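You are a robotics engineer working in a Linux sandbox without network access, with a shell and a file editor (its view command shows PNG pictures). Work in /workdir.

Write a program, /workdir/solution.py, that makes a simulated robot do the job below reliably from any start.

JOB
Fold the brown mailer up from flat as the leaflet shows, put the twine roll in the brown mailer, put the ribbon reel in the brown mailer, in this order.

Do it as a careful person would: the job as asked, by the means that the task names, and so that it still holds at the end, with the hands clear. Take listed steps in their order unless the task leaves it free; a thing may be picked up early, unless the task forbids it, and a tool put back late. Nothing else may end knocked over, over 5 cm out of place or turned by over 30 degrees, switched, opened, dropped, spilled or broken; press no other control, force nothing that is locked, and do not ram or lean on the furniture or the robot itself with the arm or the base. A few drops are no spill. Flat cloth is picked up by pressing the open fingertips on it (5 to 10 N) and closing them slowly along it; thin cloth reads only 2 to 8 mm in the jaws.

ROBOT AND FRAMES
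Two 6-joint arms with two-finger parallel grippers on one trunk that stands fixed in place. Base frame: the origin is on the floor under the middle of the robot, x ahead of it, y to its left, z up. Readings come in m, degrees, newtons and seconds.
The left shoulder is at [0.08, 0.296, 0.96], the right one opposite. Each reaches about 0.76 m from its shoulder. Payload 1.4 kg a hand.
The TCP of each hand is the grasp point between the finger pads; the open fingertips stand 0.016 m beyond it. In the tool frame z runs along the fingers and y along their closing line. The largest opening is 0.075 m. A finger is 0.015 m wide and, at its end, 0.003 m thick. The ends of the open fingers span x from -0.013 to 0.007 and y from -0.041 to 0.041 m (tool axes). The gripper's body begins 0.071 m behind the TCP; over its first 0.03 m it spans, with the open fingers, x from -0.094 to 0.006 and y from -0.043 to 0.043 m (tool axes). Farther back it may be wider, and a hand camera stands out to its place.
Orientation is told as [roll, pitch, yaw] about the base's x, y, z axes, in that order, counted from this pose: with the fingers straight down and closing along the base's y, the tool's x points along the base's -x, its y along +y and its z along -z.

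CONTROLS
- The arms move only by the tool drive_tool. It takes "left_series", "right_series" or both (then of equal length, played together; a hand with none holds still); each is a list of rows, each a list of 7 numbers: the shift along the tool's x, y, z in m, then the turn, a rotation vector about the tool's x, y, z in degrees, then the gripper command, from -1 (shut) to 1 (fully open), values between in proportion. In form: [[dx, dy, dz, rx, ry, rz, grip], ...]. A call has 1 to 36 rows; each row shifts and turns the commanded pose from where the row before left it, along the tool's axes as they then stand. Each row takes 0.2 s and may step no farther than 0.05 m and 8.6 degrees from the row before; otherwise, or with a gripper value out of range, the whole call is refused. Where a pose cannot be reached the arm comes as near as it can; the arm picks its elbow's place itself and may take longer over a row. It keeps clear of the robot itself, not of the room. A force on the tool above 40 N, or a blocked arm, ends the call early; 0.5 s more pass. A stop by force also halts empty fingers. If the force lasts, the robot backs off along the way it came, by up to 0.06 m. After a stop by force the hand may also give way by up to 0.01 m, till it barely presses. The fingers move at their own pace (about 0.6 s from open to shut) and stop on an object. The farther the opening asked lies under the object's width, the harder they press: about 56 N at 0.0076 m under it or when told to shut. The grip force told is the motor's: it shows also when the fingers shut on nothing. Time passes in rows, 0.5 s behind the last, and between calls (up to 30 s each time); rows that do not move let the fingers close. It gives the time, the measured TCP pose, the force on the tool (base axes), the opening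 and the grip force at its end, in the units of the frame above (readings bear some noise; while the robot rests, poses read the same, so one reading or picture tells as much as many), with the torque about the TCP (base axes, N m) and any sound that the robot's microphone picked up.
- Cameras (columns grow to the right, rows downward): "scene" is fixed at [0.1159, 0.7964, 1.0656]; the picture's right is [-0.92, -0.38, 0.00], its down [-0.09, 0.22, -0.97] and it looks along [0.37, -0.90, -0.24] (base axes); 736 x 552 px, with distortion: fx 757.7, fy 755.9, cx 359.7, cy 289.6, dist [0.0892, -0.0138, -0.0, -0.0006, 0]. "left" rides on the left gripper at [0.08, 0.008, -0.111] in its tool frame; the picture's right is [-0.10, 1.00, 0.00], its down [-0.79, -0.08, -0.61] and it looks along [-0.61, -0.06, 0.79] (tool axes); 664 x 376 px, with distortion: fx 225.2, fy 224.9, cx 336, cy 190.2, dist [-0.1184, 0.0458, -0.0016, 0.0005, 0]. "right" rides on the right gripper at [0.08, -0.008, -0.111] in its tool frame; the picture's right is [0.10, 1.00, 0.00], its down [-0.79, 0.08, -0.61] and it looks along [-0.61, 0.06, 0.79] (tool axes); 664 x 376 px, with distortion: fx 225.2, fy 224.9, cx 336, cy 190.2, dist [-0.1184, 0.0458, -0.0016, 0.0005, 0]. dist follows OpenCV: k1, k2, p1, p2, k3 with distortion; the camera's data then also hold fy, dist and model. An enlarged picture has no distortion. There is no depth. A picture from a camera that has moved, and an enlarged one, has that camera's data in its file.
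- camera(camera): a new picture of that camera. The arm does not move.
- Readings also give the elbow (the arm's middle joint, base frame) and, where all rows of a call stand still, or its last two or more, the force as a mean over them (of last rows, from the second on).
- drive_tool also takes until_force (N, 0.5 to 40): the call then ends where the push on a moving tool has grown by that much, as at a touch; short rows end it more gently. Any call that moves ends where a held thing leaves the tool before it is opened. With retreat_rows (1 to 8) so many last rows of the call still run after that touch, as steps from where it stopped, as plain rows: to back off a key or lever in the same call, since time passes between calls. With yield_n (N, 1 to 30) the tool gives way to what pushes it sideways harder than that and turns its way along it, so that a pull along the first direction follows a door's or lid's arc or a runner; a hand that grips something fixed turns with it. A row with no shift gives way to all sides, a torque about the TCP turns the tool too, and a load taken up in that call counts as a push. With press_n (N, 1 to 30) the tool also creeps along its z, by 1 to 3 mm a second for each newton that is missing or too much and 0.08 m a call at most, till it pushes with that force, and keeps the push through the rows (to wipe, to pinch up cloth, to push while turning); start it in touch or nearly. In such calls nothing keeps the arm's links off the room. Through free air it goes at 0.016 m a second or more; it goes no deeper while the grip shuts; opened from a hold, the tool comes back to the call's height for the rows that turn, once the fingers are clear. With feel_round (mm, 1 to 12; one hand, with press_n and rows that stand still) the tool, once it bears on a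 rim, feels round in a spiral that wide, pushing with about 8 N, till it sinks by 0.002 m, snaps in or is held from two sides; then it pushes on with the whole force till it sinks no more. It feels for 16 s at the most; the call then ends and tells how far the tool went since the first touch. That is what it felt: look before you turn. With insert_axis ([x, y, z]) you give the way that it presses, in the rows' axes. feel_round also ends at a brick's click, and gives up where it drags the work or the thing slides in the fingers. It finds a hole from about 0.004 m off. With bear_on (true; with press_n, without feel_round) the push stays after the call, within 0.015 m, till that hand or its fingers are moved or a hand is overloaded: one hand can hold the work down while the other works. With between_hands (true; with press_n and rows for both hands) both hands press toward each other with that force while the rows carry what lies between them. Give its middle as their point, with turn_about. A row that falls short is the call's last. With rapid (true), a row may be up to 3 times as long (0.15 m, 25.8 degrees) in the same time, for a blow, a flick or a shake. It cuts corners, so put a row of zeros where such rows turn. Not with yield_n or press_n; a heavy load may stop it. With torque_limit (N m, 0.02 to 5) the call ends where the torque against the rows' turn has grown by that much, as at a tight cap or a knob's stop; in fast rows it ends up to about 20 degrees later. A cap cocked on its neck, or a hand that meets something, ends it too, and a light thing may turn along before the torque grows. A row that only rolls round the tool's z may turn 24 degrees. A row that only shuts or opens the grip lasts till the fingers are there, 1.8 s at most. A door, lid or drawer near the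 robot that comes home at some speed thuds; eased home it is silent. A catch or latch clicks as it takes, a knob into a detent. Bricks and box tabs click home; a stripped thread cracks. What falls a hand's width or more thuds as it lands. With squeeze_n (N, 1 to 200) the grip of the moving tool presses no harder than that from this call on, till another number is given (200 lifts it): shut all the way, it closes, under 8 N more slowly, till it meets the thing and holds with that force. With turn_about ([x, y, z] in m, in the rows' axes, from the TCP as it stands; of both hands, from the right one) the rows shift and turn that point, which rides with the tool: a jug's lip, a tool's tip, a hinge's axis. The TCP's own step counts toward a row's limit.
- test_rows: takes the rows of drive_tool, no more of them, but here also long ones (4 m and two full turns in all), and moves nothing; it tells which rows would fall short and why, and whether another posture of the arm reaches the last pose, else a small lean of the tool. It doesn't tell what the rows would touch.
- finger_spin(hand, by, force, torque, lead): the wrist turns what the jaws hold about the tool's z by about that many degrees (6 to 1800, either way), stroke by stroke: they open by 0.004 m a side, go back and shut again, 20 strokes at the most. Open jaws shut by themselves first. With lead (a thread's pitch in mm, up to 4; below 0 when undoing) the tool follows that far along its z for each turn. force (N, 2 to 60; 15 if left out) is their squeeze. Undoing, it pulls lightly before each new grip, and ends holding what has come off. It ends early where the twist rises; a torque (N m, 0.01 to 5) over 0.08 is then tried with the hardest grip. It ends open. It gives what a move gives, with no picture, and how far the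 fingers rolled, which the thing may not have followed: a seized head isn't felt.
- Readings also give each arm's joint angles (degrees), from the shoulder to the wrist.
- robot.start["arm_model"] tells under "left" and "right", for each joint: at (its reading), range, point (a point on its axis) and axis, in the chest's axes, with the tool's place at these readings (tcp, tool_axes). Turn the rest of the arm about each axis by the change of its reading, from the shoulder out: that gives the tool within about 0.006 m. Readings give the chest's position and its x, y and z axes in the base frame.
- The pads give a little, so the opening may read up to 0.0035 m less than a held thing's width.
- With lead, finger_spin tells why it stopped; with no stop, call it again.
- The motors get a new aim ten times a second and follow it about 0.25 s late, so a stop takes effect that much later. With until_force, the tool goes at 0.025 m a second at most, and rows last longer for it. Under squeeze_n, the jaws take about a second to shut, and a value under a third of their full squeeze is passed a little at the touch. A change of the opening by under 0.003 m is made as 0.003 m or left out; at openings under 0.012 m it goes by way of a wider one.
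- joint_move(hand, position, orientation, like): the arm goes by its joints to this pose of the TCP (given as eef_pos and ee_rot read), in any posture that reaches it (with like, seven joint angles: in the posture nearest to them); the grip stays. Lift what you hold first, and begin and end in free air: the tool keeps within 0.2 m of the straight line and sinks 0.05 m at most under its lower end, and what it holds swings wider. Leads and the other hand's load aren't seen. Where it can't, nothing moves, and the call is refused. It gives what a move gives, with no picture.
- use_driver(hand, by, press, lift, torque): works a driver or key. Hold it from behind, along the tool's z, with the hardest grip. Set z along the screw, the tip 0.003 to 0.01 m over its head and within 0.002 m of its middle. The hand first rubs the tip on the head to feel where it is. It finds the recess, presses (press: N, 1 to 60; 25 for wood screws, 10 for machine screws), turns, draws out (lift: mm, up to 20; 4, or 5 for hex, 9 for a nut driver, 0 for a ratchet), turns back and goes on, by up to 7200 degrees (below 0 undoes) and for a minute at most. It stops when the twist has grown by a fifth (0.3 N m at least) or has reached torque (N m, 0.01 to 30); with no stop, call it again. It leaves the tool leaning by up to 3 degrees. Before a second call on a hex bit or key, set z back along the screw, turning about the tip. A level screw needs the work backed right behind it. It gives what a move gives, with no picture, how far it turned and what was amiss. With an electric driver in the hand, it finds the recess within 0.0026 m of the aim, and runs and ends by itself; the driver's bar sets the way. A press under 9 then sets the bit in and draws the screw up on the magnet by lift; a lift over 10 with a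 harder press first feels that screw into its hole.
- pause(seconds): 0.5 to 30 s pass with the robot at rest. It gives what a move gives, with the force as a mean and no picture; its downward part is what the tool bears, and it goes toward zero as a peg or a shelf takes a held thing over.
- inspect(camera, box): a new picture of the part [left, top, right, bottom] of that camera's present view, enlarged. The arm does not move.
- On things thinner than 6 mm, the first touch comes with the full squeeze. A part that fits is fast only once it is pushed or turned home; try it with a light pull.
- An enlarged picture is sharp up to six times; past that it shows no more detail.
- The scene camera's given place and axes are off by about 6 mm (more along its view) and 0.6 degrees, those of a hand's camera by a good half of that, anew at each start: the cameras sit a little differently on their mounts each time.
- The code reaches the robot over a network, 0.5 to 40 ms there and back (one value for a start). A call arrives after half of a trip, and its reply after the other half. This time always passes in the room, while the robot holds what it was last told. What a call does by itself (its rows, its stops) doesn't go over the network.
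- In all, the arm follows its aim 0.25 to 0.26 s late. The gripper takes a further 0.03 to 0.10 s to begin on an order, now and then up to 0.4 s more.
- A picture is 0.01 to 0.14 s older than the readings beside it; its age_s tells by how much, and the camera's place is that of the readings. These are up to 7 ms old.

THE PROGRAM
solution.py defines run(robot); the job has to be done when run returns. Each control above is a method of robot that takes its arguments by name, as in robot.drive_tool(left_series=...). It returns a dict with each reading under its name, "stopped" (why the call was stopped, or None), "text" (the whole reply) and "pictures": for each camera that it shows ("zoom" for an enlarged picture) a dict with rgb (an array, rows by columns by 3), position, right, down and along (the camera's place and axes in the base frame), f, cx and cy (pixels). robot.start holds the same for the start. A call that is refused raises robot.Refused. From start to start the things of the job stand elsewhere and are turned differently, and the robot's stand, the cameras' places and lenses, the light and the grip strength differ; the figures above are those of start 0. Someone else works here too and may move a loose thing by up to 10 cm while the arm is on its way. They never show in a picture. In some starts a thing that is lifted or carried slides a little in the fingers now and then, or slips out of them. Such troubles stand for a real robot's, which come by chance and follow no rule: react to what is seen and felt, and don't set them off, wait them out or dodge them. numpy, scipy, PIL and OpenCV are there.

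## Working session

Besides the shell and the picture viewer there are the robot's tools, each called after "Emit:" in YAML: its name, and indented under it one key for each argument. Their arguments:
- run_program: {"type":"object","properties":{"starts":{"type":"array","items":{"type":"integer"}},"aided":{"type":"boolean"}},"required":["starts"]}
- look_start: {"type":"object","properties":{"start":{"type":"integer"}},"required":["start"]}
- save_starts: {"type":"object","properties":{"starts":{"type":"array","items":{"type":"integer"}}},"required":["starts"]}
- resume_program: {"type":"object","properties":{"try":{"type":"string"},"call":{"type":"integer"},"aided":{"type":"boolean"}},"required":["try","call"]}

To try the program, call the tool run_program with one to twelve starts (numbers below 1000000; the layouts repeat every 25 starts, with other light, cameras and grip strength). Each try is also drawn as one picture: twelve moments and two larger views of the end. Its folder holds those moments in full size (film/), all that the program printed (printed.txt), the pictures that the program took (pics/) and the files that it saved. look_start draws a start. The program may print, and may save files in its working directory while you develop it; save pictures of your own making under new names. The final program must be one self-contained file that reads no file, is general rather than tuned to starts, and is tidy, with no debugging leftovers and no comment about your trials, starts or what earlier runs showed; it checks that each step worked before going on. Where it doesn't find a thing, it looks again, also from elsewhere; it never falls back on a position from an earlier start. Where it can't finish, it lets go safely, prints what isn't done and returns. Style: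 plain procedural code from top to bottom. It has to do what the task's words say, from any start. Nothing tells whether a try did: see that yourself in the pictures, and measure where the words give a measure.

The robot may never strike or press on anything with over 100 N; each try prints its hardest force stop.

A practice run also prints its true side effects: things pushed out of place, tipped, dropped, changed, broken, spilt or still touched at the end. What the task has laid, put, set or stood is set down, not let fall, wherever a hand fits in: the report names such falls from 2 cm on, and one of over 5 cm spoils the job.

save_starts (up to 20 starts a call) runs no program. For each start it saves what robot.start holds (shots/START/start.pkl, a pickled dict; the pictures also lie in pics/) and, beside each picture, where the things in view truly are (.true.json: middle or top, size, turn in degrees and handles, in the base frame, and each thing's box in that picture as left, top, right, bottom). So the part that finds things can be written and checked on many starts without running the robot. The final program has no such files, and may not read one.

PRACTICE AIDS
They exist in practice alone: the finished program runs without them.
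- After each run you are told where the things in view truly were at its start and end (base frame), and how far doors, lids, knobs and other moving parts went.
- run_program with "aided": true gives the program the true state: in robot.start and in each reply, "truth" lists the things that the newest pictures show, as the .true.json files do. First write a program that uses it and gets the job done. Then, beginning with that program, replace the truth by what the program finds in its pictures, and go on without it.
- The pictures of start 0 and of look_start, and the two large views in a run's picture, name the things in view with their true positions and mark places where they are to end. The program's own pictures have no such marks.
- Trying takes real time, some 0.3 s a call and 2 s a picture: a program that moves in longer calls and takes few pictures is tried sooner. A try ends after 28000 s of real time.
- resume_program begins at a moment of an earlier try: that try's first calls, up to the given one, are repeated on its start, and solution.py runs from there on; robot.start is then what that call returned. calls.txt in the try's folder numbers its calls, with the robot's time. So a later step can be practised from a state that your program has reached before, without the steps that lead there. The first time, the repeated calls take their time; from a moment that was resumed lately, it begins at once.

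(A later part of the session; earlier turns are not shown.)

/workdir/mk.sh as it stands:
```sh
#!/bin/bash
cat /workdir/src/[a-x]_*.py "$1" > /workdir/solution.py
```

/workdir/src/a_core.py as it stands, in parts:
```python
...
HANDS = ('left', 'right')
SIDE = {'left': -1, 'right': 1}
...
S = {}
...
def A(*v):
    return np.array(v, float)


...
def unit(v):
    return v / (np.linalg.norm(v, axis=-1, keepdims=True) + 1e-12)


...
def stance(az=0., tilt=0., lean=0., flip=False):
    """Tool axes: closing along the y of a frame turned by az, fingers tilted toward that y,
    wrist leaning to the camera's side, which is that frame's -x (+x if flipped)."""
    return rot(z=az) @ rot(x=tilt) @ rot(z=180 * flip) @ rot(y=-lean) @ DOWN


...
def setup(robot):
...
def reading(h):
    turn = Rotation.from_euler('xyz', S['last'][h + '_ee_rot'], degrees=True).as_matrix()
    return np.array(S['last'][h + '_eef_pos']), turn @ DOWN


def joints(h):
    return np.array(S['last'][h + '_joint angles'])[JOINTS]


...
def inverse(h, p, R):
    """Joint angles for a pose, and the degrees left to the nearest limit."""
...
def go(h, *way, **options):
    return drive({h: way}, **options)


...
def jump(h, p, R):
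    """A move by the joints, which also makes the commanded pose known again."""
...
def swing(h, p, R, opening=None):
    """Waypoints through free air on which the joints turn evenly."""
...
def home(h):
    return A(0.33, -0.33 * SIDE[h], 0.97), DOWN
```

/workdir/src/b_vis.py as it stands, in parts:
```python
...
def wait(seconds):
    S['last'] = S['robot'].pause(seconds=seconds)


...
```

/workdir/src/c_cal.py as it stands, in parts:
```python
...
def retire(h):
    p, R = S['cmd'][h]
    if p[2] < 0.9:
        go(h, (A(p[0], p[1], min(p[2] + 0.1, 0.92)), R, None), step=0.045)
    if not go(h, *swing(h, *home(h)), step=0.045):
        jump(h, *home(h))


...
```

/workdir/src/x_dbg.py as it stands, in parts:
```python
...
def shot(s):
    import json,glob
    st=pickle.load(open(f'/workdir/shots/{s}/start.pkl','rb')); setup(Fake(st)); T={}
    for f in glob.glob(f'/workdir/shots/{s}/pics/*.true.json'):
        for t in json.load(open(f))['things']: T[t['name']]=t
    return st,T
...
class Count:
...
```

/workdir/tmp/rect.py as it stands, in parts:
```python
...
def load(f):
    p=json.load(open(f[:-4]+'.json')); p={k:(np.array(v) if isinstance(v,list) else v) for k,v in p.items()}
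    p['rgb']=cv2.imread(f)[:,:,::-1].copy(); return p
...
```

```bash
cd /workdir && cat src/c_cal.py src/d_fold.py src/x_dbg.py tmp/e1.py tmp/L.py tmp/zm.py
```

```text
# ---------------------------------------------------------------- calibration on the flat blank

VIEWS = ((0, 0, 0), (0, -22, 12), (0, 20, 25), (0, 48, 0), (30, 40, 10), (50, 15, 0), (90, -10, 0), (90, -25, 20),
         (80, 0, 25), (45, -10, 20), (0, -5, 28), (-35, 15, 10))
FREE = (20, 20, 20, 5, 5, 5)


def retire(h):
    p, R = S['cmd'][h]
    if p[2] < 0.9:
        go(h, (A(p[0], p[1], min(p[2] + 0.1, 0.92)), R, None), step=0.045)
    if not go(h, *swing(h, *home(h)), step=0.045):
        jump(h, *home(h))


def view_pose(h, target, R, distance=0.26):
    """A pose with these axes from which the hand's camera sees the target, fingers well above the table."""
    sight = R @ A(-0.35, 0, 0.94)
    p = target - distance * sight - R @ A(0.08, 0, -0.111)
    lowest = min((part @ R.T + p)[:, 2].min() for part in hand_parts(0))
    return p + sight / sight[2] * max(0, TABLE + 0.085 - lowest), R


def sight_flat(pic, near=None):
    """The flat blank's pose as this picture alone tells it."""
    yaws = range(0, 360, 4) if near is None else yaw_of(near) + np.arange(-12, 13, 4)
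    for X in search_flat(pic, yaws) + ([] if near is None else [near]):
        F = fit([pic], X, {}, {}, FREE)
        if F['hits'] > 90 and F['share'] > 0.75:
            learn_cast(pic, panels(F['X'], {}))
            return F
    return None


def find_flat():
    """The flat blank's pose to within a few centimetres."""
    for h in (None, 'right', 'left'):
        if h:
            jump(h, *view_pose(h, A(0.48, 0, TABLE), DOWN, 0.33))
        found = [sight_flat(look(c)) for c in ([h] if h else ['scene'])]
        if h:
            retire(h)
        if found[0]:
            return flat_pose(*found[0]['X'][1][:2], yaw_of(found[0]['X']))
    return None


def solve_errors(views, X):
    """Joint offsets, camera mounts and the blank's pose that best explain all views of it."""
    weights = [np.linalg.inv(np.linalg.cholesky(F['cov'] + play(pic, F))) for pic, F in views]

    def unpack(x):
        return (dict(left=x[0:6], right=x[6:12]), dict(left=x[12:18], right=x[18:24], scene=x[24:30]),
                flat_pose(X[1][0] + x[30] / 1000, X[1][1] + x[31] / 1000, yaw_of(X) + x[32]))

    def misfit(x):
        offset, mount, (R, t) = unpack(x)
        out = []
        for (pic, F), weight in zip(views, weights):
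            Rc, tc = corrected(pic, offset.get(pic['camera']), mount[pic['camera']])
            Rp, tp = camera_pose(pic)
            Q = Rp @ Rc.T
            out.append(weight @ np.r_[tp + Q @ (t - tc) - F['X'][1], np.radians(rotvec(Q @ R @ F['X'][0].T))])
        prior = np.r_[[0.7, 0.7, 1.5, 2.5, 2.5, 2.5] * 2, [3.5, 3.5, 5, 0.4, 0.4, 0.4] * 2, 6, 6, 10, 0.7, 0.7, 0.7,
                      50, 50, 10]
        return np.r_[np.concatenate(out), x / prior]

    solution = least_squares(misfit, np.zeros(33), loss='soft_l1', f_scale=2.5)
    S['offset'], S['mount'], S['X'] = unpack(solution.x)
    return np.sqrt(np.mean(solution.fun[:-33].reshape(-1, 6) ** 2, 1))


def play(pic, F):
    """How much a camera's place wavers from view to view, as a doubt about what it sees."""
    d = F['X'][1] - pic['position']
    lever = np.eye(6)
    lever[:3, 3:] = np.cross(np.eye(3), d).T
    return lever @ np.diag(np.r_[[0.0008] * 3, np.radians([0.12] * 3)] ** 2) @ lever.T


def calibrate():
    X = find_flat()
    if X is None:
        return False
    first = look('scene')
    views = [(first, sight_flat(first, X))]
    target = X[1] + X[0] @ A(0, 0.05, 0)
    target = np.clip(target, [0.42, -0.08, 0], [0.5, 0.08, 1])
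    for h in HANDS:
        s = SIDE[h]
        for az, tilt, lean in VIEWS:
            poses = [view_pose(h, target - k * A(0.02, 0.02 * s, 0), stance(s * az, s * tilt, lean)) for k in range(5)]
            poses = [pose for pose in poses if inverse(h, *pose)[1] > 8]
            if poses and go(h, *swing(h, *poses[0], 0), step=0.045):
                pic = look(h)
                views.append((pic, sight_flat(pic, X)))
        retire(h)
    last = look('scene')
    views.append((last, sight_flat(last, X)))
    if views[0][1] and views[-1][1] and np.linalg.norm(views[0][1]['X'][1] - views[-1][1]['X'][1]) > 0.004:
        return False
    views = [view for view in views if view[1]]
    misfit = solve_errors(views, X)
    print('misfit', misfit, len(views))  # DEV
    return all(sum(pic['camera'] == h and m < 3 for (pic, F), m in zip(views, misfit)) >= 5 for h in HANDS)


# ---------------------------------------------------------------- working on the mailer

FLAPS = {'base': (0, 0, 0, 0), 'front': (0, -51.5, 0, 52.5), 'back': (0, 51.5, 180, 53), 'tuck': (0, 204.5, 180, 45.2),
         'right inner': (148.2, 0, 90, 51), 'left inner': (-148.2, 0, -90, 51),
         'right outer': (88.2, 0, 90, 53), 'left outer': (-88.2, 0, -90, 53)}


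def frame(flap, X=None):
    """Axes on the table under a flap's crease: x along the crease, y away from the flap."""
    R, t = X or S['X']
    u, v, turn, _ = FLAPS[flap]
    return R @ rot(z=turn), t + R @ A(u, v, 0) / 1000


def tool_pose(F, place, R, tip):
    R = F[0] @ R
    return F[1] + (F[0] @ A(*place) - R @ A(*tip)) / 1000, R


def aim(h, F, place, R, tip=(-4, 0, 16), opening=None, push=None):
    """The waypoint that brings a point of the hand to a place in the frame F (both in mm)."""
    p, R = tool_pose(F, place, R, tip)
    if inverse(h, p, R)[1] < 0: print('  !! reach', h, np.round(inverse(h, p, R)[0]))  # DEV
    force = None if push is None else F[0] @ A(*push)
    return (*command(h, p, R, force, p + R @ A(*tip) / 1000), opening)


def tip_place(h, F, tip=(-4, 0, 16)):
    p, R = true_pose(h)
    return F[0].T @ ((p - F[1]) * 1000 + R @ A(*tip))


def toe(lean):
    """The lowest point along the fingertip's width."""
    return np.interp(lean, (-6, 6), (-10, 1))


def approach(h, waypoint, height=0.88):
    """Through free air to a waypoint, keeping the TCP above a height until right over it."""
    p, R, opening = waypoint
    p0, R0 = S['cmd'][h]
    if p0[2] < height:
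        go(h, (A(*p0[:2], height), R0, None), step=0.045)
    return go(h, *swing(h, A(*p[:2], max(height, p[2])), R, opening), waypoint, step=0.04)


def crack(h, flap, along, lean, flip):
    """Start a crease: one finger pins the card behind it while the other squeezes the flap's edge up."""
    F, inside = frame(flap), 75 - FLAPS[flap][3] - 6

    def point(z, tilt, opening, **more):
        return aim(h, F, (along, inside + 1.5, z), stance(0, tilt, lean, flip),
                   (toe(lean), (1 - 2 * flip) * (opening / 2 + 1.5), 16), **more)

    go(h, point(45, 3.5, 75)[:2] + (75,), point(12, 3.5, 75), still=1)
    go(h, point(3, 3.5, 75, push=(0, 0, -3)), step=0.004)
    go(h, point(3, 3.5, 75, push=(0, 0, -24)), step=0.012, still=1)
    rep('press', h, F, (toe(lean), (1 - 2 * flip) * 39, 16))  # DEV
    set_grip(h, 0, squeeze_n=18, still=1)
    w = width(h)
    rep(f'squeeze {w:.1f}')  # DEV
    if w > 45:
        go(h, *[point(3, -t, w - 0.1 * t, push=(0, 0, -24)) for t in np.linspace(-3.5, 29, 8)[1:]], step=0.05)
        rep(f'top {width(h):.1f}')  # DEV
        go(h, point(3, -29, w - 3, push=(0, 0, -6))[:2] + (75,), still=1)
    go(h, point(40, -10, 75)[:2] + (75,), point(80, 0, 75))
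    rep('cracked')  # DEV
    return w > 45


def pinch(h, flap, along, lean, flip):
    """Close the fingers on a flap that stands ajar, which brings it upright."""
    F, length, angle = frame(flap), FLAPS[flap][3], S['folds'][flap]
    depth = min(26, length * sin(angle) - 6)
    z, edge = 3 + length * sin(angle) - depth, -length * cos(angle)
    face = edge + depth * cos(angle) / sin(angle)
    R, tip, gap = stance(0, 0, lean, flip), (toe(lean), 0, 16), abs(face - edge)

    def point(y, z, opening, **more):
        return aim(h, F, (along, y, z), R, tip, opening, **more)

    middle = (edge + face) / 2
    go(h, point(middle, 80, gap + 22), point(middle, z + 1, gap + 22), still=1)
    rep('around', h, F, tip)  # DEV
    go(h, point(middle / 2, (z + length - depth) / 2 + 2, 0), point(0, length + 1.5 - depth, 0), step=0.004,
       still=2, squeeze_n=30)
    rep(f'pinched {width(h):.1f}', h, F, tip)  # DEV
    if depth < 24:
        go(h, point(0, length + 1.5 - depth, 14), point(0, length - 24, 14), step=0.01)
    go(h, point(0, length - 24, 0), still=3, squeeze_n=200)
    rep(f'pinched {width(h):.1f}', h, F, tip)  # DEV
    return 1 < width(h) < 5

import pickle, os, time
np.set_printoptions(precision=2,suppress=True,linewidth=170)
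def bright(pic,k=1):
    im=pic['rgb'].astype(float); g=np.log(0.45)/np.log(max(im.mean(),10)/255); im=(255*(im/255)**min(g,1)).astype(np.uint8)
    return cv2.resize(im[:,:,::-1],None,fx=k,fy=k)
def draw(pic,X=None,ang={},k=1,edges=True):
    im=bright(pic,k)
    if 'robot' in pic:
        cs,_=cv2.findContours(cv2.resize(pic['robot'],None,fx=k,fy=k).astype(np.uint8),cv2.RETR_LIST,cv2.CHAIN_APPROX_NONE); cv2.drawContours(im,cs,-1,(0,200,0),1)
    if X is None: return im
    T=panels(X,ang)
    for n,p in BLANK.items():
        R,t=T[n]
        for l in p['loops']:
            l=(l[:,None]+(np.roll(l,-1,0)-l)[:,None]*np.arange(6)[None,:,None]/6).reshape(-1,3)
            P=l@R.T+t; ok=in_view(pic,P,-30); q=np.round(((project(pic,P)+.5)*k-.5)*8).astype(np.int32)
            for i in range(len(q)):
                if ok[i] and ok[i-1]: cv2.line(im,tuple(map(int,q[i])),tuple(map(int,q[i-1])),(255,255,0),1,cv2.LINE_AA,3)
    if edges:
        for e in find_edges(pic,T,3)[1]: cv2.circle(im,(int((e[0]+.5)*k),int((e[1]+.5)*k)),1,(0,0,255),-1)
    return im
def mont(ims,cols=3,w=640,labels=None,path='/workdir/tmp/m1.png'):
    ims=[cv2.resize(i,(w,int(i.shape[0]*w/i.shape[1])),interpolation=cv2.INTER_AREA) for i in ims]; h=max(i.shape[0] for i in ims)
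    out=np.zeros((h*((len(ims)+cols-1)//cols),w*cols,3),np.uint8)
    for k,i in enumerate(ims):
        if labels: cv2.putText(i,str(labels[k]),(4,16),0,.55,(0,255,255),2)
        out[k//cols*h:k//cols*h+i.shape[0],k%cols*w:k%cols*w+w]=i
    cv2.imwrite(path,out)
class Fake:
    def __init__(s,start): s.start=start
def shot(s):
    import json,glob
    st=pickle.load(open(f'/workdir/shots/{s}/start.pkl','rb')); setup(Fake(st)); T={}
    for f in glob.glob(f'/workdir/shots/{s}/pics/*.true.json'):
        for t in json.load(open(f))['things']: T[t['name']]=t
    return st,T
SH={'front':'F','back':'B','lid':'lid','tuck':'tuck'}
TN={'front':'front wall','back':'back wall','lid':'lid','tuck':'tuck flap'}
for _h in HANDS:
    for _a,_b,_c in (('front ear','front ear','fe'),('back ear','back ear','be'),('wing','lid wing','w'),('outer','outer wall','o'),('top','wall top','t'),('inner','inner wall','i')):
        TN[_h+' '+_a]=_h+' '+_b; SH[_h+' '+_a]=_h[0]+_c
def truth():
    T={t['name']:t for t in (S['last'].get('truth') or [])}
    if S.get('truth'): T={t['name']:t for t in S['truth']}; S['last']['truth']=S['truth']; S['truth']=None
    return T
def tfolds():
    T=truth(); return {k:T['brown mailer '+n]['now'] for k,n in TN.items() if 'brown mailer '+n in T}
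def tX():
    m=truth().get('brown mailer')
    if not m: return None
    R,t=flat_pose(*m['centre'][:2],m['yaw'])
    if 'gauge' not in S: Q=S['X'][0]@R.T; S['gauge']=(Q,S['X'][1]-Q@t)
    Q,d=S['gauge']; return Q@R,Q@t+d
def rep(tag,h=None,F=None,tip=(-4,0,16)):
    f=tfolds(); s=' '.join(f'{SH[k]}{v:.0f}' for k,v in f.items() if abs(v)>1.4); e=ms=''
    if h: F=F or S['X']; e=f" {h[0]}:{np.round(tip_place(h,F,tip)).astype(int).tolist()} f{np.round(F[0].T@S['last'][h+'_ft_force']).astype(int).tolist()}".replace(', ',',')
    X=tX()
    if X:
        m=truth()['brown mailer']; d=np.round(S['X'][0].T@(X[1]-S['X'][1])*1000+[0,0,(m['centre'][2]-.7415)*1000]).astype(int); dy=wrap(yaw_of(X)-yaw_of(S['X']))
        if np.abs(d).max()>1 or abs(dy)>1.2 or m['tilt']: ms=f"M{d.tolist()} y{dy:.0f} t{m['tilt']}".replace(', ',',')
    snd=[l[:80] for l in S['last']['text'].split('\n') if 'sound' in l or 'heard' in l]
    print(tag,'|',s,'|',ms,e,*snd)
def keep(pic):
    S['n']=S.get('n',0)+1
    pickle.dump((dict({k:v for k,v in pic.items() if k not in ('red','yellow','light','warm','card','robot')}),tX(),tfolds(),{k:S[k] for k in ('arm','offset','mount','cast','X','folds')}),open(f"v{S['n']:03d}.pkl",'wb'))
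def cheat(cam):
    pic=look(cam); S['folds'].update(tfolds()); X=tX()
    F=fit([pic],X,S['folds'],{k:2 for k,v in S['folds'].items() if v>3},(4,4,1,.3,.3,2),(6,4,3,3))
    S['X']=flat_pose(*F['X'][1][:2],yaw_of(F['X'])); keep(pic)
    print('  seen',cam,S['X'][1][:2]*1000,round(yaw_of(S['X']),1),'vs truth',(F['X'][1]-X[1])*1000,round(wrap(yaw_of(F['X'])-yaw_of(X)),1),F['hits'],round(F['share'],2))
class Count:
    def __init__(s,r,n=0): s.r=r; s.n=n; s.start=r.start; s.Refused=r.Refused
    def __getattr__(s,k):
        def f(**kw):
            out=getattr(s.r,k)(**kw); s.n+=1; return out
        return f
def mark(name):
    print('== MARK',name,'call',S['robot'].n,'t',S['last']['time_s'])
    pickle.dump(({k:v for k,v in S.items() if k not in ('robot','truth')},S['robot'].n),open(f'{name}.pkl','wb'))
def restore(robot,run,name):
    import glob
    D,n=pickle.load(open(glob.glob(f'/workdir/runs/{run}*/{name}.pkl')[0],'rb')); S.update(D); S['robot']=Count(robot,n)

def run(robot):
    setup(Count(robot))
    for h in HANDS: jump(h,*home(h))
    print(calibrate(),S['X'][1]*1000,yaw_of(S['X']),S['offset'],S['mount'])
    S['folds']={}; tX(); mark('cal')
    h='left'; along=-30; lean=0; flip=False
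    def hover():
        approach(h,aim(h,frame('front'),(along,-20,80),stance(0,0,lean,flip),opening=75)); cheat(h)
    for i in range(2):
        hover(); crack(h,'front',along,lean,flip)
    hover(); mark('cracked')
    pinch(h,'front',along,lean,flip); mark('pinched')
    set_grip(h,50,still=2); rep('free')
import glob as _g
for _f in sorted(_g.glob('/workdir/src/[a-x]_*.py')): exec(compile(open(_f).read(),_f,'exec'))
import sys,glob,cv2,numpy as np
sys.path.insert(0,'/workdir/tmp')
from mont import mont
run=sys.argv[1] if len(sys.argv)>1 and sys.argv[1]!='-' else sorted(glob.glob('/workdir/runs/*'),key=lambda s:int(s.split('/')[-1].split('_')[0]))[-1]
if not run.startswith('/'): run=glob.glob(f'/workdir/runs/{run}*')[0]
pat=sys.argv[2] if len(sys.argv)>2 else '*'
cols=int(sys.argv[3]) if len(sys.argv)>3 else 4
w=int(sys.argv[4]) if len(sys.argv)>4 else 490
f=[x for x in sorted(glob.glob(f'{run}/pics/{pat}.png')) if '/000_' not in x] if '/' not in pat else sorted(glob.glob(f'{run}/{pat}.png'))
if len(sys.argv)>5: f=eval('f['+sys.argv[5]+']')
ims=[]
for x in f:
    im=cv2.imread(x).astype(float); g=np.log(0.45)/np.log(max(im.mean(),10)/255); ims.append((255*(im/255)**min(g,1)).astype(np.uint8))
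mont(ims,'/workdir/tmp/m1.png',cols,w,[x.split('/')[-1][:-4] for x in f]); print(run,len(f))
```

View /workdir/start0/pics/000_scene.png

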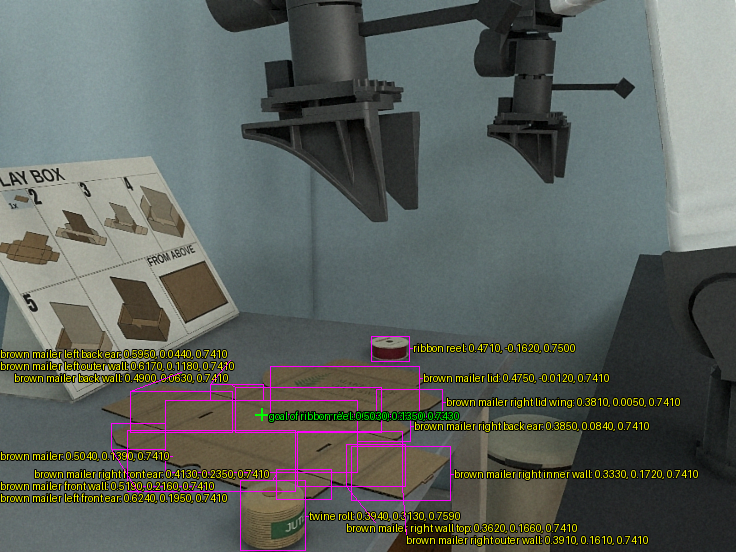

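```bash
cd /workdir && ls runs/031_start9 runs/031_start9/film | head -60; cat runs/031_start9/printed.txt | tail -30; ls dev tmp; python3 - <<'E'
import json,glob
for f in glob.glob('/workdir/shots/0/pics/*scene*.true.json'):
    for t in json.load(open(f))['things']: print(str(t)[:260])
E
```

```text
runs/031_start9:
cal.pkl
calls.txt
cracked.pkl
film
film.png
pics
pinched.pkl
printed.txt
solution.py
v001.pkl
v002.pkl
v003.pkl

runs/031_start9/film:
00_0s.png
01_9s.png
02_20s.png
03_38s.png
04_49s.png
05_66s.png
06_78s.png
07_96s.png
08_102s.png
09_128s.png
10_145s.png
11_164s.png
misfit [0.42 1.12 1.09 0.67 1.04 0.78 0.84 0.91 0.45 0.63 0.56 0.85 0.83 1.46 0.53 0.88 0.67 1.32 0.99 1.07 0.75 0.55 0.63 0.65 0.41] 25
True [401.32  19.77 740.  ] -9.792579007881008 {'left': array([ 1.95, -0.19,  0.7 , -1.2 ,  1.39, -2.93]), 'right': array([-2.02,  0.6 ,  0.45,  4.45,  0.81,  4.65])} {'left': array([-4.98, -4.86,  0.31, -0.37,  0.3 ,  0.51]), 'right': array([-0.14, -1.28, -3.15, -0.  ,  0.08,  0.19]), 'scene': array([-17.4 ,  -2.84,   7.9 ,  -0.57,   1.57,   0.19])}
== MARK cal call 89 t 102.2
  seen left [402.31  15.65] -9.8 vs truth [ 0.99 -4.12  0.6 ] -0.0 150 0.92
press |  | M[-2,4,-1] y0 t0  l:[-32,17,1] f[2,1,23]
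squeeze 64.8 |  |  
CUT stopped in row 7 (left hand): the force on the tool passed its limit at 40 N (the readings are from after the stop); the commanded pose is now the measured one []
top 57.3 | F12 | M[-2,1,0] y0 t0 
cracked | F12 | M[-2,5,0] y0 t0 
  seen left [402.21  16.62] -10.2 vs truth [ 0.86 -4.16  0.88] -0.4 153 0.91
press | F12 | M[-2,4,0] y0 t0  l:[-33,23,1] f[4,1,26]
squeeze 58.1 | F12 | M[-1,3,-1] y0 t0 
top 48.0 | F45 | M[-2,5,-1] y0 t0 
cracked | F19 | M[-1,12,0] y0 t0 
  seen left [404.62  25.2 ] -10.5 vs truth [ 1.02 -3.5   0.87] -0.7 157 0.94
== MARK cracked call 116 t 154.4
around | F19 | M[-2,3,0] y1 t0  l:[-32,-25,4] f[-7,5,2]
pinched 2.7 | F84 | M[-2,19,0] y-0 t0  l:[-35,13,40] f[-11,6,2]
pinched 8.3 | F42 | M[-2,46,0] y-0 t0  l:[-30,9,31] f[1,1,4]
== MARK pinched call 120 t 162.2
free | F40 | M[-2,46,0] y-0 t0 
dev:
aid.py
base.py
dbg.py
e1.py
e10.py
e11.py
e12.py
e13.py
e14.py
e15.py
e2.py
e3.py
e4.py
e5.py
e6.py
e7.py
e8.py
e9.py
kin.py
mot.py
vis.py

tmp:
009_start10.pkl
009_start22.pkl
L.py
col.py
col2.py
e1.py
e_cal.py
e_cal2.py
e_cal3.py
geo.py
lay.py
m1.png
m2.png
mont.py
rect.png
rect.py
sum.py
t1.py
t2.py
t3.py
t4.py
t5.py
t6.py
u1.py
u2.py
u3.py
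u4.py
u5.py
zm.py
{'name': 'brown mailer', 'centre': [0.504, 0.139, 0.741], 'size': [0.176, 0.103, 0.003], 'yaw': 169.0, 'tilt': 0, 'foot_top_z': [0.74, 0.743], 'box': [165, 400, 357, 472]}
{'name': 'twine roll', 'centre': [0.394, 0.313, 0.759], 'size': [0.05, 0.05, 0.038], 'yaw': -74.0, 'tilt': 0, 'foot_top_z': [0.74, 0.778], 'box': [240, 480, 305, 550]}
{'name': 'brown mailer inside', 'top': [0.503, 0.135, 0.743], 'size': [0.132, 0.076], 'yaw': 169.0}
{'name': 'ribbon reel', 'centre': [0.471, -0.162, 0.75], 'size': [0.054, 0.054, 0.02], 'yaw': -115.0, 'tilt': 0, 'foot_top_z': [0.74, 0.76], 'box': [371, 336, 409, 361]}
{'name': 'brown mailer right inner wall', 'centre': [0.333, 0.172, 0.741], 'handles': [[0.315, 0.175, 0.741]], 'moves': 'turns', 'axis': [0.19, 0.98, 0.0], 'pivot': [0.359, 0.167, 0.741], 'now': -0.0, 'shut_open': [90.0, 0.0], 'box': [351, 446, 450, 500]}
{'name': 'brown mailer right wall top', 'centre': [0.362, 0.166, 0.741], 'moves': 'turns', 'axis': [0.19, 0.98, 0.0], 'pivot': [0.365, 0.166, 0.741], 'now': -0.0, 'shut_open': [90.0, 0.0], 'box': [346, 444, 405, 486]}
{'name': 'brown mailer right front ear', 'centre': [0.413, 0.235, 0.741], 'handles': [[0.396, 0.234, 0.741]], 'moves': 'turns', 'axis': [0.19, 0.98, 0.0], 'pivot': [0.435, 0.233, 0.741], 'now': -0.0, 'shut_open': [90.0, 0.0], 'box': [276, 469, 331, 499]}
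{'name': 'brown mailer right outer wall', 'centre': [0.391, 0.161, 0.741], 'moves': 'turns', 'axis': [0.19, 0.98, 0.0], 'pivot': [0.417, 0.156, 0.741], 'now': -0.0, 'shut_open': [90.0, 0.0], 'box': [297, 431, 402, 486]}
{'name': 'brown mailer right back ear', 'centre': [0.385, 0.084, 0.741], 'handles': [[0.368, 0.091, 0.741]], 'moves': 'turns', 'axis': [0.19, 0.98, 0.0], 'pivot': [0.406, 0.078, 0.741], 'now': 0.0, 'shut_open': [90.0, 0.0], 'box': [357, 416, 410, 441]}
{'name': 'brown mailer front wall', 'centre': [0.519, 0.216, 0.741], 'moves': 'turns', 'axis': [0.98, -0.19, 0.0], 'pivot': [0.514, 0.19, 0.741], 'now': 0.0, 'shut_open': [90.0, 0.0], 'box': [127, 430, 295, 491]}
{'name': 'brown mailer right lid wing', 'centre': [0.381, 0.005, 0.741], 'handles': [[0.362, -0.003, 0.741]], 'moves': 'turns', 'axis': [0.19, 0.98, 0.0], 'pivot': [0.4, 0.004, 0.741], 'now': 0.0, 'shut_open': [90.0, 0.0], 'box': [376, 389, 442, 416]}
{'name': 'brown mailer back wall', 'centre': [0.49, 0.063, 0.741], 'moves': 'turns', 'axis': [-0.98, 0.19, 0.0], 'pivot': [0.495, 0.089, 0.741], 'now': -0.0, 'shut_open': [90.0, 0.0], 'box': [235, 387, 381, 432]}
{'name': 'brown mailer lid', 'centre': [0.475, -0.012, 0.741], 'moves': 'turns', 'axis': [-0.98, 0.19, 0.0], 'pivot': [0.485, 0.037, 0.741], 'now': -0.0, 'shut_open': [90.0, 0.0], 'box': [270, 366, 419, 414]}
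{'name': 'brown mailer left front ear', 'centre': [0.624, 0.195, 0.741], 'handles': [[0.64, 0.188, 0.741]], 'moves': 'turns', 'axis': [-0.19, -0.98, 0.0], 'pivot': [0.602, 0.201, 0.741], 'now': -0.0, 'shut_open': [90.0, 0.0], 'box': [111, 423, 165, 449]}
{'name': 'brown mailer left outer wall', 'centre': [0.617, 0.118, 0.741], 'moves': 'turns', 'axis': [-0.19, -0.98, 0.0], 'pivot': [0.591, 0.123, 0.741], 'now': -0.0, 'shut_open': [90.0, 0.0], 'box': [130, 391, 232, 432]}
{'name': 'brown mailer left back ear', 'centre': [0.595, 0.044, 0.741], 'handles': [[0.613, 0.045, 0.741]], 'moves': 'turns', 'axis': [-0.19, -0.98, 0.0], 'pivot': [0.573, 0.046, 0.741], 'now': 0.0, 'shut_open': [90.0, 0.0], 'box': [210, 384, 263, 400]}
```

```bash
cd /workdir && head -c 900 runs/031_start9/calls.txt; cat > tmp/e2.py <<'E'

def run(robot):
    setup(Count(robot))
    rng=np.random.default_rng(1); log=[]
    for h in HANDS: jump(h,*home(h))
    for h in HANDS:
        s=SIDE[h]
        for k in range(14):
            while True:
                p=A(rng.uniform(.33,.5),-s*rng.uniform(0,.25),rng.uniform(.85,.9)); R=stance(s*rng.uniform(-20,70),s*rng.uniform(-10,50),rng.uniform(0,28))
                if inverse(h,p,R)[1]>12: break
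            q0=inverse(h,*S['cmd'][h])[0]
            go(h,*swing(h,p,R),step=.04); log.append((h,0,q0,inverse(h,p,R)[0],joints(h),p,R,reading(h)))
            wait(.6); log.append((h,1,q0,inverse(h,p,R)[0],joints(h),p,R,reading(h)))
            for j in range(3):
                q0=inverse(h,*S['cmd'][h])[0]
                p=p+unit(rng.normal(size=3))*[.03,.012,.004][j]
                go(h,(p,R,None),step=.01,still=1); log.append((h,2+j,q0,inverse(h,p,R)[0],joints(h),p,R,reading(h)))
        retire(h)
    pickle.dump((S['arm'],log),open('log.pkl','wb'))
E
./mk.sh tmp/e2.py
```

```text
1 1.2 s joint_move
2 2.2 s joint_move
3 2.2 s camera
4 2.8 s camera
5 5.3 s drive_tool
6 6.3 s pause
7 7.4 s pause
8 7.4 s camera
9 9.0 s drive_tool
10 10.0 s pause
11 11.0 s pause
12 11.1 s camera
13 14.4 s drive_tool
14 15.4 s pause
15 15.4 s camera
16 17.7 s drive_tool
17 18.8 s pause
18 19.8 s pause
19 19.8 s camera
20 21.3 s drive_tool
21 22.4 s pause
22 22.4 s camera
23 24.2 s drive_tool
24 25.2 s pause
25 26.2 s pause
26 26.2 s camera
27 29.0 s drive_tool
28 30.0 s pause
29 30.1 s camera
30 32.6 s drive_tool
31 33.6 s pause
32 34.6 s pause
33 34.7 s camera
34 36.5 s drive_tool
35 37.6 s pause
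36 37.6 s camera
37 39.9 s drive_tool
38 40.9 s pause
39 40.9 s camera
40 43.5 s drive_tool
41 44.5 s pause
42 44.5 s camera
43 47.2 s drive_tool
44 48.3 s pause
45 48.3 s camera
46 49.4 s drive_tool
47 52.4 s drive_tool
48 55.1 s drive_tool
49 56.2 s pause
50 57.2 s pause
51 57.2 s camera
52
```

Emit:
run_program:
  starts: [9,3]
  aided: true

```text
start 9: the program ran to its end; ended at 197 s after 146 calls; force stops 0; side effects: none; picture: runs/032_start9/film.png
truly, at the start (base frame, m): brown mailer middle [0.409, 0.026, 0.741], turned -8.0 degrees; twine roll middle [0.496, 0.342, 0.759], turned -33.0 degrees; brown mailer inside top [0.409, 0.03, 0.743], turned -8.0 degrees; ribbon reel middle [0.649, -0.199, 0.75], turned -120.0 degrees; brown mailer left back ear middle [0.313, 0.117, 0.741], turned to 0.0 degrees (shut 90.0, open 0.0); brown mailer left lid wing middle [0.335, 0.193, 0.741], turned to 0.0 degrees (shut 90.0, open 0.0); brown mailer left outer wall middle [0.295, 0.042, 0.741], turned to -0.0 degrees (shut 90.0, open 0.0); brown mailer left wall top middle [0.265, 0.047, 0.741], turned to -0.0 degrees (shut 90.0, open 0.0); brown mailer left inner wall middle [0.237, 0.051, 0.741], turned to -0.0 degrees (shut 90.0, open 0.0); brown mailer back wall middle [0.42, 0.104, 0.741], turned to -0.0 degrees (shut 90.0, open 0.0); brown mailer lid middle [0.43, 0.179, 0.741], turned to -0.0 degrees (shut 90.0, open 0.0); brown mailer left front ear middle [0.292, -0.034, 0.741], turned to -0.0 degrees (shut 90.0, open 0.0); brown mailer tuck flap middle [0.441, 0.251, 0.741], turned to -0.0 degrees (shut 90.0, open 0.0); brown mailer front wall middle [0.398, -0.051, 0.741], turned to 0.0 degrees (shut 90.0, open 0.0);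 brown mailer right lid wing middle [0.526, 0.167, 0.741], turned to 0.0 degrees (shut 90.0, open 0.0); brown mailer right back ear middle [0.526, 0.087, 0.741], turned to 0.0 degrees (shut 90.0, open 0.0)
truly, at the end (base frame, m): brown mailer middle [0.409, 0.026, 0.741], turned -8.0 degrees; twine roll middle [0.496, 0.342, 0.759], turned -33.0 degrees; brown mailer inside top [0.409, 0.03, 0.743], turned -8.0 degrees; ribbon reel middle [0.649, -0.199, 0.75], turned -120.0 degrees; brown mailer tuck flap middle [0.441, 0.251, 0.741], turned to -0.0 degrees (shut 90.0, open 0.0); brown mailer left lid wing middle [0.335, 0.193, 0.741], turned to 0.0 degrees (shut 90.0, open 0.0); brown mailer lid middle [0.43, 0.179, 0.741], turned to -0.0 degrees (shut 90.0, open 0.0); brown mailer left back ear middle [0.313, 0.117, 0.741], turned to 0.0 degrees (shut 90.0, open 0.0); brown mailer back wall middle [0.42, 0.104, 0.741], turned to -0.0 degrees (shut 90.0, open 0.0); brown mailer right lid wing middle [0.526, 0.167, 0.741], turned to 0.0 degrees (shut 90.0, open 0.0); brown mailer front wall middle [0.398, -0.051, 0.741], turned to 0.0 degrees (shut 90.0, open 0.0); brown mailer left outer wall middle [0.295, 0.042, 0.741], turned to -0.0 degrees (shut 90.0, open 0.0); brown mailer left wall top middle [0.265, 0.047, 0.741], turned to -0.0 degrees (shut 90.0, open 0.0); brown mailer left front ear middle [0.292, -0.034, 0.741], turned to -0.0 degrees (shut 90.0, open 0.0); brown mailer left inner wall middle [0.237, 0.051, 0.741], turned to -0.0 degrees (shut 90.0, open 0.0); wooden tray middle [0.465, 0.595, 0.754], turned -90.0 degrees
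truly, parts that move: brown mailer left back ear turns from 90 (shut) to 0 (open) degrees: 0 at the start, 0 to 0 on the way, 0 at the end; brown mailer left lid wing turns from 90 (shut) to 0 (open) degrees: 0 at the start, 0 to 0 on the way, 0 at the end; brown mailer left outer wall turns from 90 (shut) to 0 (open) degrees: -0 at the start, -0 to -0 on the way, -0 at the end; brown mailer left wall top turns from 90 (shut) to 0 (open) degrees: -0 at the start, -0 to -0 on the way, -0 at the end; brown mailer left inner wall turns from 90 (shut) to 0 (open) degrees: -0 at the start, -0 to -0 on the way, -0 at the end; brown mailer back wall turns from 90 (shut) to 0 (open) degrees: -0 at the start, -0 to -0 on the way, -0 at the end; brown mailer lid turns from 90 (shut) to 0 (open) degrees: -0 at the start, -0 to -0 on the way, -0 at the end; brown mailer left front ear turns from 90 (shut) to 0 (open) degrees: -0 at the start, -0 to -0 on the way, -0 at the end
CUT None ['left hand out of reach, approached as far as the arm can: row 2 (row 2: joint 4 at its end (1 is at the shoulder); short by 0.023 m and 0.0 degrees)']

start 3: the program ran to its end; ended at 197 s after 146 calls; force stops 0; side effects: none; picture: runs/032_start3/film.png
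truly, at the start (base frame, m): brown mailer middle [0.489, -0.023, 0.741], turned -95.0 degrees; twine roll middle [0.485, 0.248, 0.759], turned -127.0 degrees; brown mailer inside top [0.493, -0.024, 0.743], turned -95.0 degrees; ribbon reel middle [0.378, -0.278, 0.75], turned 155.0 degrees; wooden tray middle [0.515, 0.495, 0.754], turned -90.0 degrees; brown mailer right inner wall middle [0.473, -0.197, 0.741], turned to -0.0 degrees (shut 90.0, open 0.0); brown mailer left inner wall middle [0.505, 0.15, 0.741], turned to -0.0 degrees (shut 90.0, open 0.0)
truly, at the end (base frame, m): brown mailer middle [0.489, -0.023, 0.741], turned -95.0 degrees; twine roll middle [0.485, 0.248, 0.759], turned -127.0 degrees; brown mailer inside top [0.493, -0.024, 0.743], turned -95.0 degrees; ribbon reel middle [0.378, -0.278, 0.75], turned 155.0 degrees; brown mailer right inner wall middle [0.473, -0.197, 0.741], turned to -0.0 degrees (shut 90.0, open 0.0); brown mailer right wall top middle [0.476, -0.168, 0.741], turned to -0.0 degrees (shut 90.0, open 0.0); brown mailer right front ear middle [0.403, -0.123, 0.741], turned to -0.0 degrees (shut 90.0, open 0.0); brown mailer right outer wall middle [0.479, -0.138, 0.741], turned to -0.0 degrees (shut 90.0, open 0.0); wooden tray middle [0.515, 0.495, 0.754], turned -90.0 degrees; brown mailer left inner wall middle [0.505, 0.15, 0.741], turned to -0.0 degrees (shut 90.0, open 0.0); brown mailer left front ear middle [0.423, 0.09, 0.741], turned to -0.0 degrees (shut 90.0, open 0.0); brown mailer left wall top middle [0.502, 0.121, 0.741], turned to -0.0 degrees (shut 90.0, open 0.0); brown mailer right back ear middle [0.556, -0.137, 0.741], turned to 0.0 degrees (shut 90.0, open 0.0); brown mailer left outer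 wall middle [0.5, 0.091, 0.741], turned to -0.0 degrees (shut 90.0, open 0.0); brown mailer front wall middle [0.412, -0.016, 0.741], turned to 0.0 degrees (shut 90.0, open 0.0); brown mailer right lid wing middle [0.635, -0.133, 0.741], turned to 0.0 degrees (shut 90.0, open 0.0)
truly, parts that move: brown mailer right inner wall turns from 90 (shut) to 0 (open) degrees: -0 at the start, -0 to -0 on the way, -0 at the end; brown mailer left inner wall turns from 90 (shut) to 0 (open) degrees: -0 at the start, -0 to -0 on the way, -0 at the end; brown mailer left front ear turns from 90 (shut) to 0 (open) degrees: -0 at the start, -0 to -0 on the way, -0 at the end; brown mailer left wall top turns from 90 (shut) to 0 (open) degrees: -0 at the start, -0 to -0 on the way, -0 at the end; brown mailer left outer wall turns from 90 (shut) to 0 (open) degrees: -0 at the start, -0 to -0 on the way, -0 at the end; brown mailer left back ear turns from 90 (shut) to 0 (open) degrees: 0 at the start, 0 to 0 on the way, 0 at the end; brown mailer front wall turns from 90 (shut) to 0 (open) degrees: 0 at the start, 0 to 0 on the way, 0 at the end; brown mailer right wall top turns from 90 (shut) to 0 (open) degrees: -0 at the start, -0 to -0 on the way, -0 at the end
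CUT None ['left hand out of reach, approached as far as the arm can: row 2 (row 2: joint 4 at its end (1 is at the shoulder); short by 0.023 m and 0.0 degrees)']
```

```bash
cd /workdir && cat > tmp/v1.py <<'E'
exec(open('tmp/L.py').read())
import glob
for f in sorted(glob.glob('runs/032*/log.pkl')):
    arm,log=pickle.load(open(f,'rb')); S['arm']=arm
    for h in HANDS:
        L=[l for l in log if l[0]==h]
        # joint error from pose readings
        rows=[]
        for _,k,q0,q1,qm,p,R,rd in L:
            qq=inverse(h,*rd)[0]
            rows.append((k,q1-q0,qq-q1,(rd[0]-p)*1000,q1))
        print(f,h)
        for k in range(5):
            E=np.array([r[2] for r in rows if r[0]==k]); D=np.array([r[1] for r in rows if r[0]==k]); P=np.array([r[3] for r in rows if r[0]==k])
            ok=np.abs(P).max(1)<20
            fitj=[np.polyfit(np.sign(D[ok,j]),E[ok,j],1) for j in range(6)]
            res=[np.std(E[ok,j]-np.polyval(fitj[j],np.sign(D[ok,j]))) for j in range(6)]
            print(' k',k,'pos mean',P[ok].mean(0),'sd',P[ok].std(0),'| fr',np.array(fitj)[:,0],'bias',np.array(fitj)[:,1],'res',np.array(res))
E
python3 tmp/v1.py
```

```text
runs/032_start3/log.pkl left
 k 0 pos mean [-0.15  0.6   0.34] sd [0.92 1.41 1.78] | fr [-0.21 -0.36 -0.25 -0.26 -0.2  -0.14] bias [-0.02 -0.12  0.08 -0.01  0.03  0.05] res [0.14 0.22 0.26 0.31 0.14 0.2 ]
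 k 1 pos mean [-0.2   0.5   0.42] sd [0.88 1.35 1.89] | fr [-0.2  -0.38 -0.23 -0.24 -0.23 -0.18] bias [-0.01 -0.11  0.07  0.    0.01  0.04] res [0.14 0.21 0.26 0.27 0.15 0.17]
 k 2 pos mean [ 0.6   0.18 -0.38] sd [1.3  0.63 2.34] | fr [-0.03 -0.48 -0.35 -0.27 -0.14 -0.15] bias [ 0.01  0.07 -0.05  0.15  0.15  0.05] res [0.1  0.18 0.32 0.23 0.18 0.11]
 k 3 pos mean [-0.02  0.93  0.73] sd [1.28 1.08 1.83] | fr [-0.11 -0.39 -0.29 -0.39 -0.09 -0.22] bias [-0.1   0.14 -0.05  0.06  0.08 -0.06] res [0.11 0.23 0.3  0.19 0.23 0.12]
 k 4 pos mean [-0.13  0.97 -0.27] sd [1.   1.38 2.39] | fr [-0.11 -0.27 -0.14 -0.09 -0.09 -0.17] bias [-0.08  0.02 -0.02  0.16  0.07 -0.02] res [0.16 0.26 0.25 0.18 0.23 0.19]
runs/032_start3/log.pkl right
 k 0 pos mean [0.26 0.06 0.52] sd [1.3  1.08 1.36] | fr [-0.14 -0.19 -0.26 -0.3  -0.21 -0.16] bias [ 0.07 -0.14  0.07  0.05  0.1   0.02] res [0.14 0.21 0.26 0.24 0.13 0.17]
 k 1 pos mean [0.22 0.03 0.52] sd [1.24 1.05 1.54] | fr [-0.13 -0.19 -0.24 -0.32 -0.26 -0.17] bias [ 0.06 -0.15  0.06  0.08  0.1   0.02] res [0.1  0.23 0.26 0.24 0.12 0.15]
 k 2 pos mean [-0.86 -0.11 -0.46] sd [1.44 0.94 2.25] | fr [-0.18 -0.41 -0.39 -0.36 -0.33 -0.23] bias [0.09 0.   0.15 0.07 0.07 0.06] res [0.11 0.17 0.25 0.19 0.16 0.13]
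 k 3 pos mean [-0.66  0.16  0.13] sd [1.03 0.8  1.62] | fr [-0.11 -0.29 -0.17 -0.37 -0.15 -0.11] bias [ 0.09 -0.05  0.04  0.03  0.05  0.06] res [0.1  0.21 0.3  0.23 0.27 0.14]
 k 4 pos mean [-0.7   0.2  -0.11] sd [1.18 0.68 1.41] | fr [-0.11 -0.15 -0.24 -0.17 -0.14 -0.15] bias [0.08 0.   0.11 0.12 0.07 0.03] res [0.07 0.26 0.29 0.27 0.27 0.11]
runs/032_start9/log.pkl left
 k 0 pos mean [-0.01  0.83  0.58] sd [0.96 1.15 1.28] | fr [-0.15 -0.32 -0.32 -0.28 -0.27 -0.18] bias [-0.11 -0.11  0.01  0.04 -0.05 -0.02] res [0.09 0.19 0.23 0.23 0.16 0.14]
 k 1 pos mean [-0.05  0.73  0.6 ] sd [0.82 1.1  1.38] | fr [-0.14 -0.32 -0.27 -0.27 -0.28 -0.2 ] bias [-0.09 -0.1   0.    0.06 -0.05 -0.02] res [0.08 0.21 0.21 0.23 0.15 0.14]
 k 2 pos mean [ 0.84  0.24 -0.63] sd [0.87 0.89 2.37] | fr [-0.09 -0.37 -0.11 -0.25 -0.12 -0.14] bias [-0.04  0.07 -0.05  0.01  0.13  0.03] res [0.06 0.12 0.16 0.23 0.16 0.11]
 k 3 pos mean [-0.2   0.79  0.75] sd [1.25 1.04 1.88] | fr [-0.15 -0.37 -0.2  -0.4  -0.16 -0.22] bias [-0.08  0.08  0.02 -0.    0.08 -0.01] res [0.07 0.12 0.18 0.22 0.26 0.12]
 k 4 pos mean [-0.11  0.9  -0.19] sd [1.04 1.16 2.14] | fr [-0.11 -0.18 -0.2  -0.19 -0.15 -0.17] bias [-0.07  0.02 -0.06  0.2   0.08 -0.01] res [0.14 0.22 0.19 0.23 0.27 0.19]
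runs/032_start9/log.pkl right
 k 0 pos mean [-0.14  0.29  0.58] sd [1.3  1.16 1.52] | fr [-0.11 -0.27 -0.27 -0.35 -0.16 -0.15] bias [ 0.06 -0.25  0.23 -0.05  0.02  0.05] res [0.12 0.23 0.21 0.21 0.09 0.14]
 k 1 pos mean [-0.15  0.32  0.52] sd [1.21 0.93 1.65] | fr [-0.1  -0.28 -0.26 -0.35 -0.19 -0.15] bias [ 0.06 -0.25  0.24 -0.06  0.01  0.06] res [0.11 0.24 0.23 0.25 0.12 0.13]
 k 2 pos mean [-0.72 -0.29 -0.46] sd [0.89 0.96 2.32] | fr [-0.09 -0.38 -0.19 -0.35 -0.25 -0.17] bias [ 0.01 -0.06  0.17 -0.09  0.01  0.04] res [0.09 0.11 0.22 0.17 0.16 0.09]
 k 3 pos mean [-0.78  0.12  0.28] sd [1.07 0.91 1.99] | fr [-0.1  -0.34 -0.23 -0.32 -0.13 -0.19] bias [ 0.05 -0.09  0.11 -0.04 -0.02  0.02] res [0.1  0.24 0.19 0.15 0.24 0.1 ]
 k 4 pos mean [-0.64  0.2  -0.03] sd [1.26 1.04 1.46] | fr [-0.09 -0.18 -0.27 -0.2  -0.11 -0.13] bias [ 0.05 -0.03  0.19  0.02  0.01  0.04] res [0.08 0.29 0.2  0.23 0.23 0.1 ]
```

```bash
cd /workdir && cat dev/e11.py | head -60; cat > tmp/lay2.py <<'E'
exec(open('tmp/L.py').read())
for s in range(25):
    st,T=shot(s)
    g=lambda n:(np.round(T[n]['centre'][:2],2).tolist() if n in T else None)
    print(s,g('brown mailer'),T['brown mailer']['yaw'],g('twine roll'),g('ribbon reel'))
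E
python3 tmp/lay2.py
```

```text
def tilt_of(h):
    R=S['X'][0].T@here(h)[1]; return np.degrees(np.arcsin(R[2,1]))
def wid(h): return S['last'][h+'_width']*1000
def crack(h,u,top,N=25,sq=18):
    RR=ori(0,0,3.5); tip=(-4,15,16); v0=-108+37.5+15
    go(h,wp(h,(u,v0,30),RR,tip,75),wp(h,(u,v0,10),RR,tip,75),still=1)
    go(h,wp(h,(u,v0,2.1),RR,tip,F=(0,0,-3)),step=.004)
    go(h,wp(h,(u,v0,2.1),RR,tip,F=(0,0,-N)),step=.012,still=1); rep(f'press {tilt_of(h):.1f}',h,tip)
    grip(h,-1,squeeze_n=sq,still=1); w=wid(h); rep(f"squeeze {w:.1f} {S['last'][h+'_grip_force']}",h,tip)
    a=A(-104+w,3); way=[]
    for th in np.arange(5,top+1,5):
        b=A(-51.5-52.5*np.cos(np.radians(th)),1.5+52.5*np.sin(np.radians(th))); d=a-b
        t=np.degrees(np.arctan2(d[1],d[0])); tp=(-4,np.linalg.norm(d)/2+1.5,16)
        way.append(wp(h,(u,a[0]+1.5,3),ori(0,0,t),tp,F=(0,0,-N)))
    go(h,*way,step=.05); rep(f"th{th} t{t:.1f} {tilt_of(h):.1f} w{wid(h):.1f}/{np.linalg.norm(d):.1f}",h,tp)
    snap(h)
    go(h,wp(h,(u,a[0]+1.5,3),ori(0,0,t),tp,75),step=.03,still=1); rep('open')
    go(h,wp(h,(u,v0,90),RR,tip,75),still=1); rep('up')
def run(robot):
    begin(robot,22); snap('right'); S['X']=(rv([0,0,-50]),A(.396,-.056,.74))
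    jmove('right',A(.3,-.35,.95),R0)
    h='left'
    jmove(h,*wp(h,(-30,-55,90),ori())); snap(h)
    crack(h,-30,35)
0 [0.5, 0.14] 169.0 [0.39, 0.31] [0.47, -0.16]
1 [0.45, -0.0] -104.0 [0.45, 0.3] [0.45, -0.25]
2 [0.47, -0.1] -18.0 [0.36, 0.21] [0.34, -0.37]
3 [0.49, -0.02] -95.0 [0.48, 0.25] [0.38, -0.28]
4 [0.48, 0.03] -81.0 [0.65, 0.24] [0.54, -0.25]
5 [0.38, -0.08] -137.0 [0.45, 0.18] [0.38, -0.38]
6 [0.44, -0.14] -55.0 [0.46, 0.23] [0.49, -0.39]
7 [0.47, -0.06] -99.0 [0.59, 0.18] [0.51, -0.32]
8 [0.4, -0.01] 32.0 [0.41, 0.33] [0.38, -0.29]
9 [0.41, 0.03] -8.0 [0.5, 0.34] [0.65, -0.2]
10 [0.4, 0.02] -76.0 [0.45, 0.28] [0.59, -0.15]
11 [0.36, -0.08] -109.0 [0.35, 0.26] [0.34, -0.33]
12 [0.51, 0.12] 52.0 [0.57, 0.31] [0.56, -0.14]
13 [0.42, 0.01] -22.0 [0.48, 0.33] [0.32, -0.25]
14 [0.45, 0.1] -106.0 [0.41, 0.31] [0.53, -0.11]
15 [0.44, -0.09] -114.0 [0.58, 0.2] [0.47, -0.34]
16 [0.42, 0.14] 29.0 [0.38, 0.41] [0.47, -0.24]
17 [0.5, 0.08] -3.0 [0.44, 0.43] [0.56, -0.2]
18 [0.48, 0.19] 157.0 [0.51, 0.41] [0.5, -0.1]
19 [0.39, 0.11] 49.0 [0.4, 0.38] [0.4, -0.12]
20 [0.36, -0.04] -126.0 [0.38, 0.21] [0.37, -0.29]
21 [0.52, -0.14] 114.0 [0.44, 0.26] [0.34, -0.35]
22 [0.38, -0.05] -93.0 [0.46, 0.23] [0.5, -0.3]
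23 [0.42, -0.12] 13.0 [0.4, 0.26] [0.3, -0.32]
24 [0.4, 0.1] -169.0 [0.31, 0.35] [0.5, -0.22]
```

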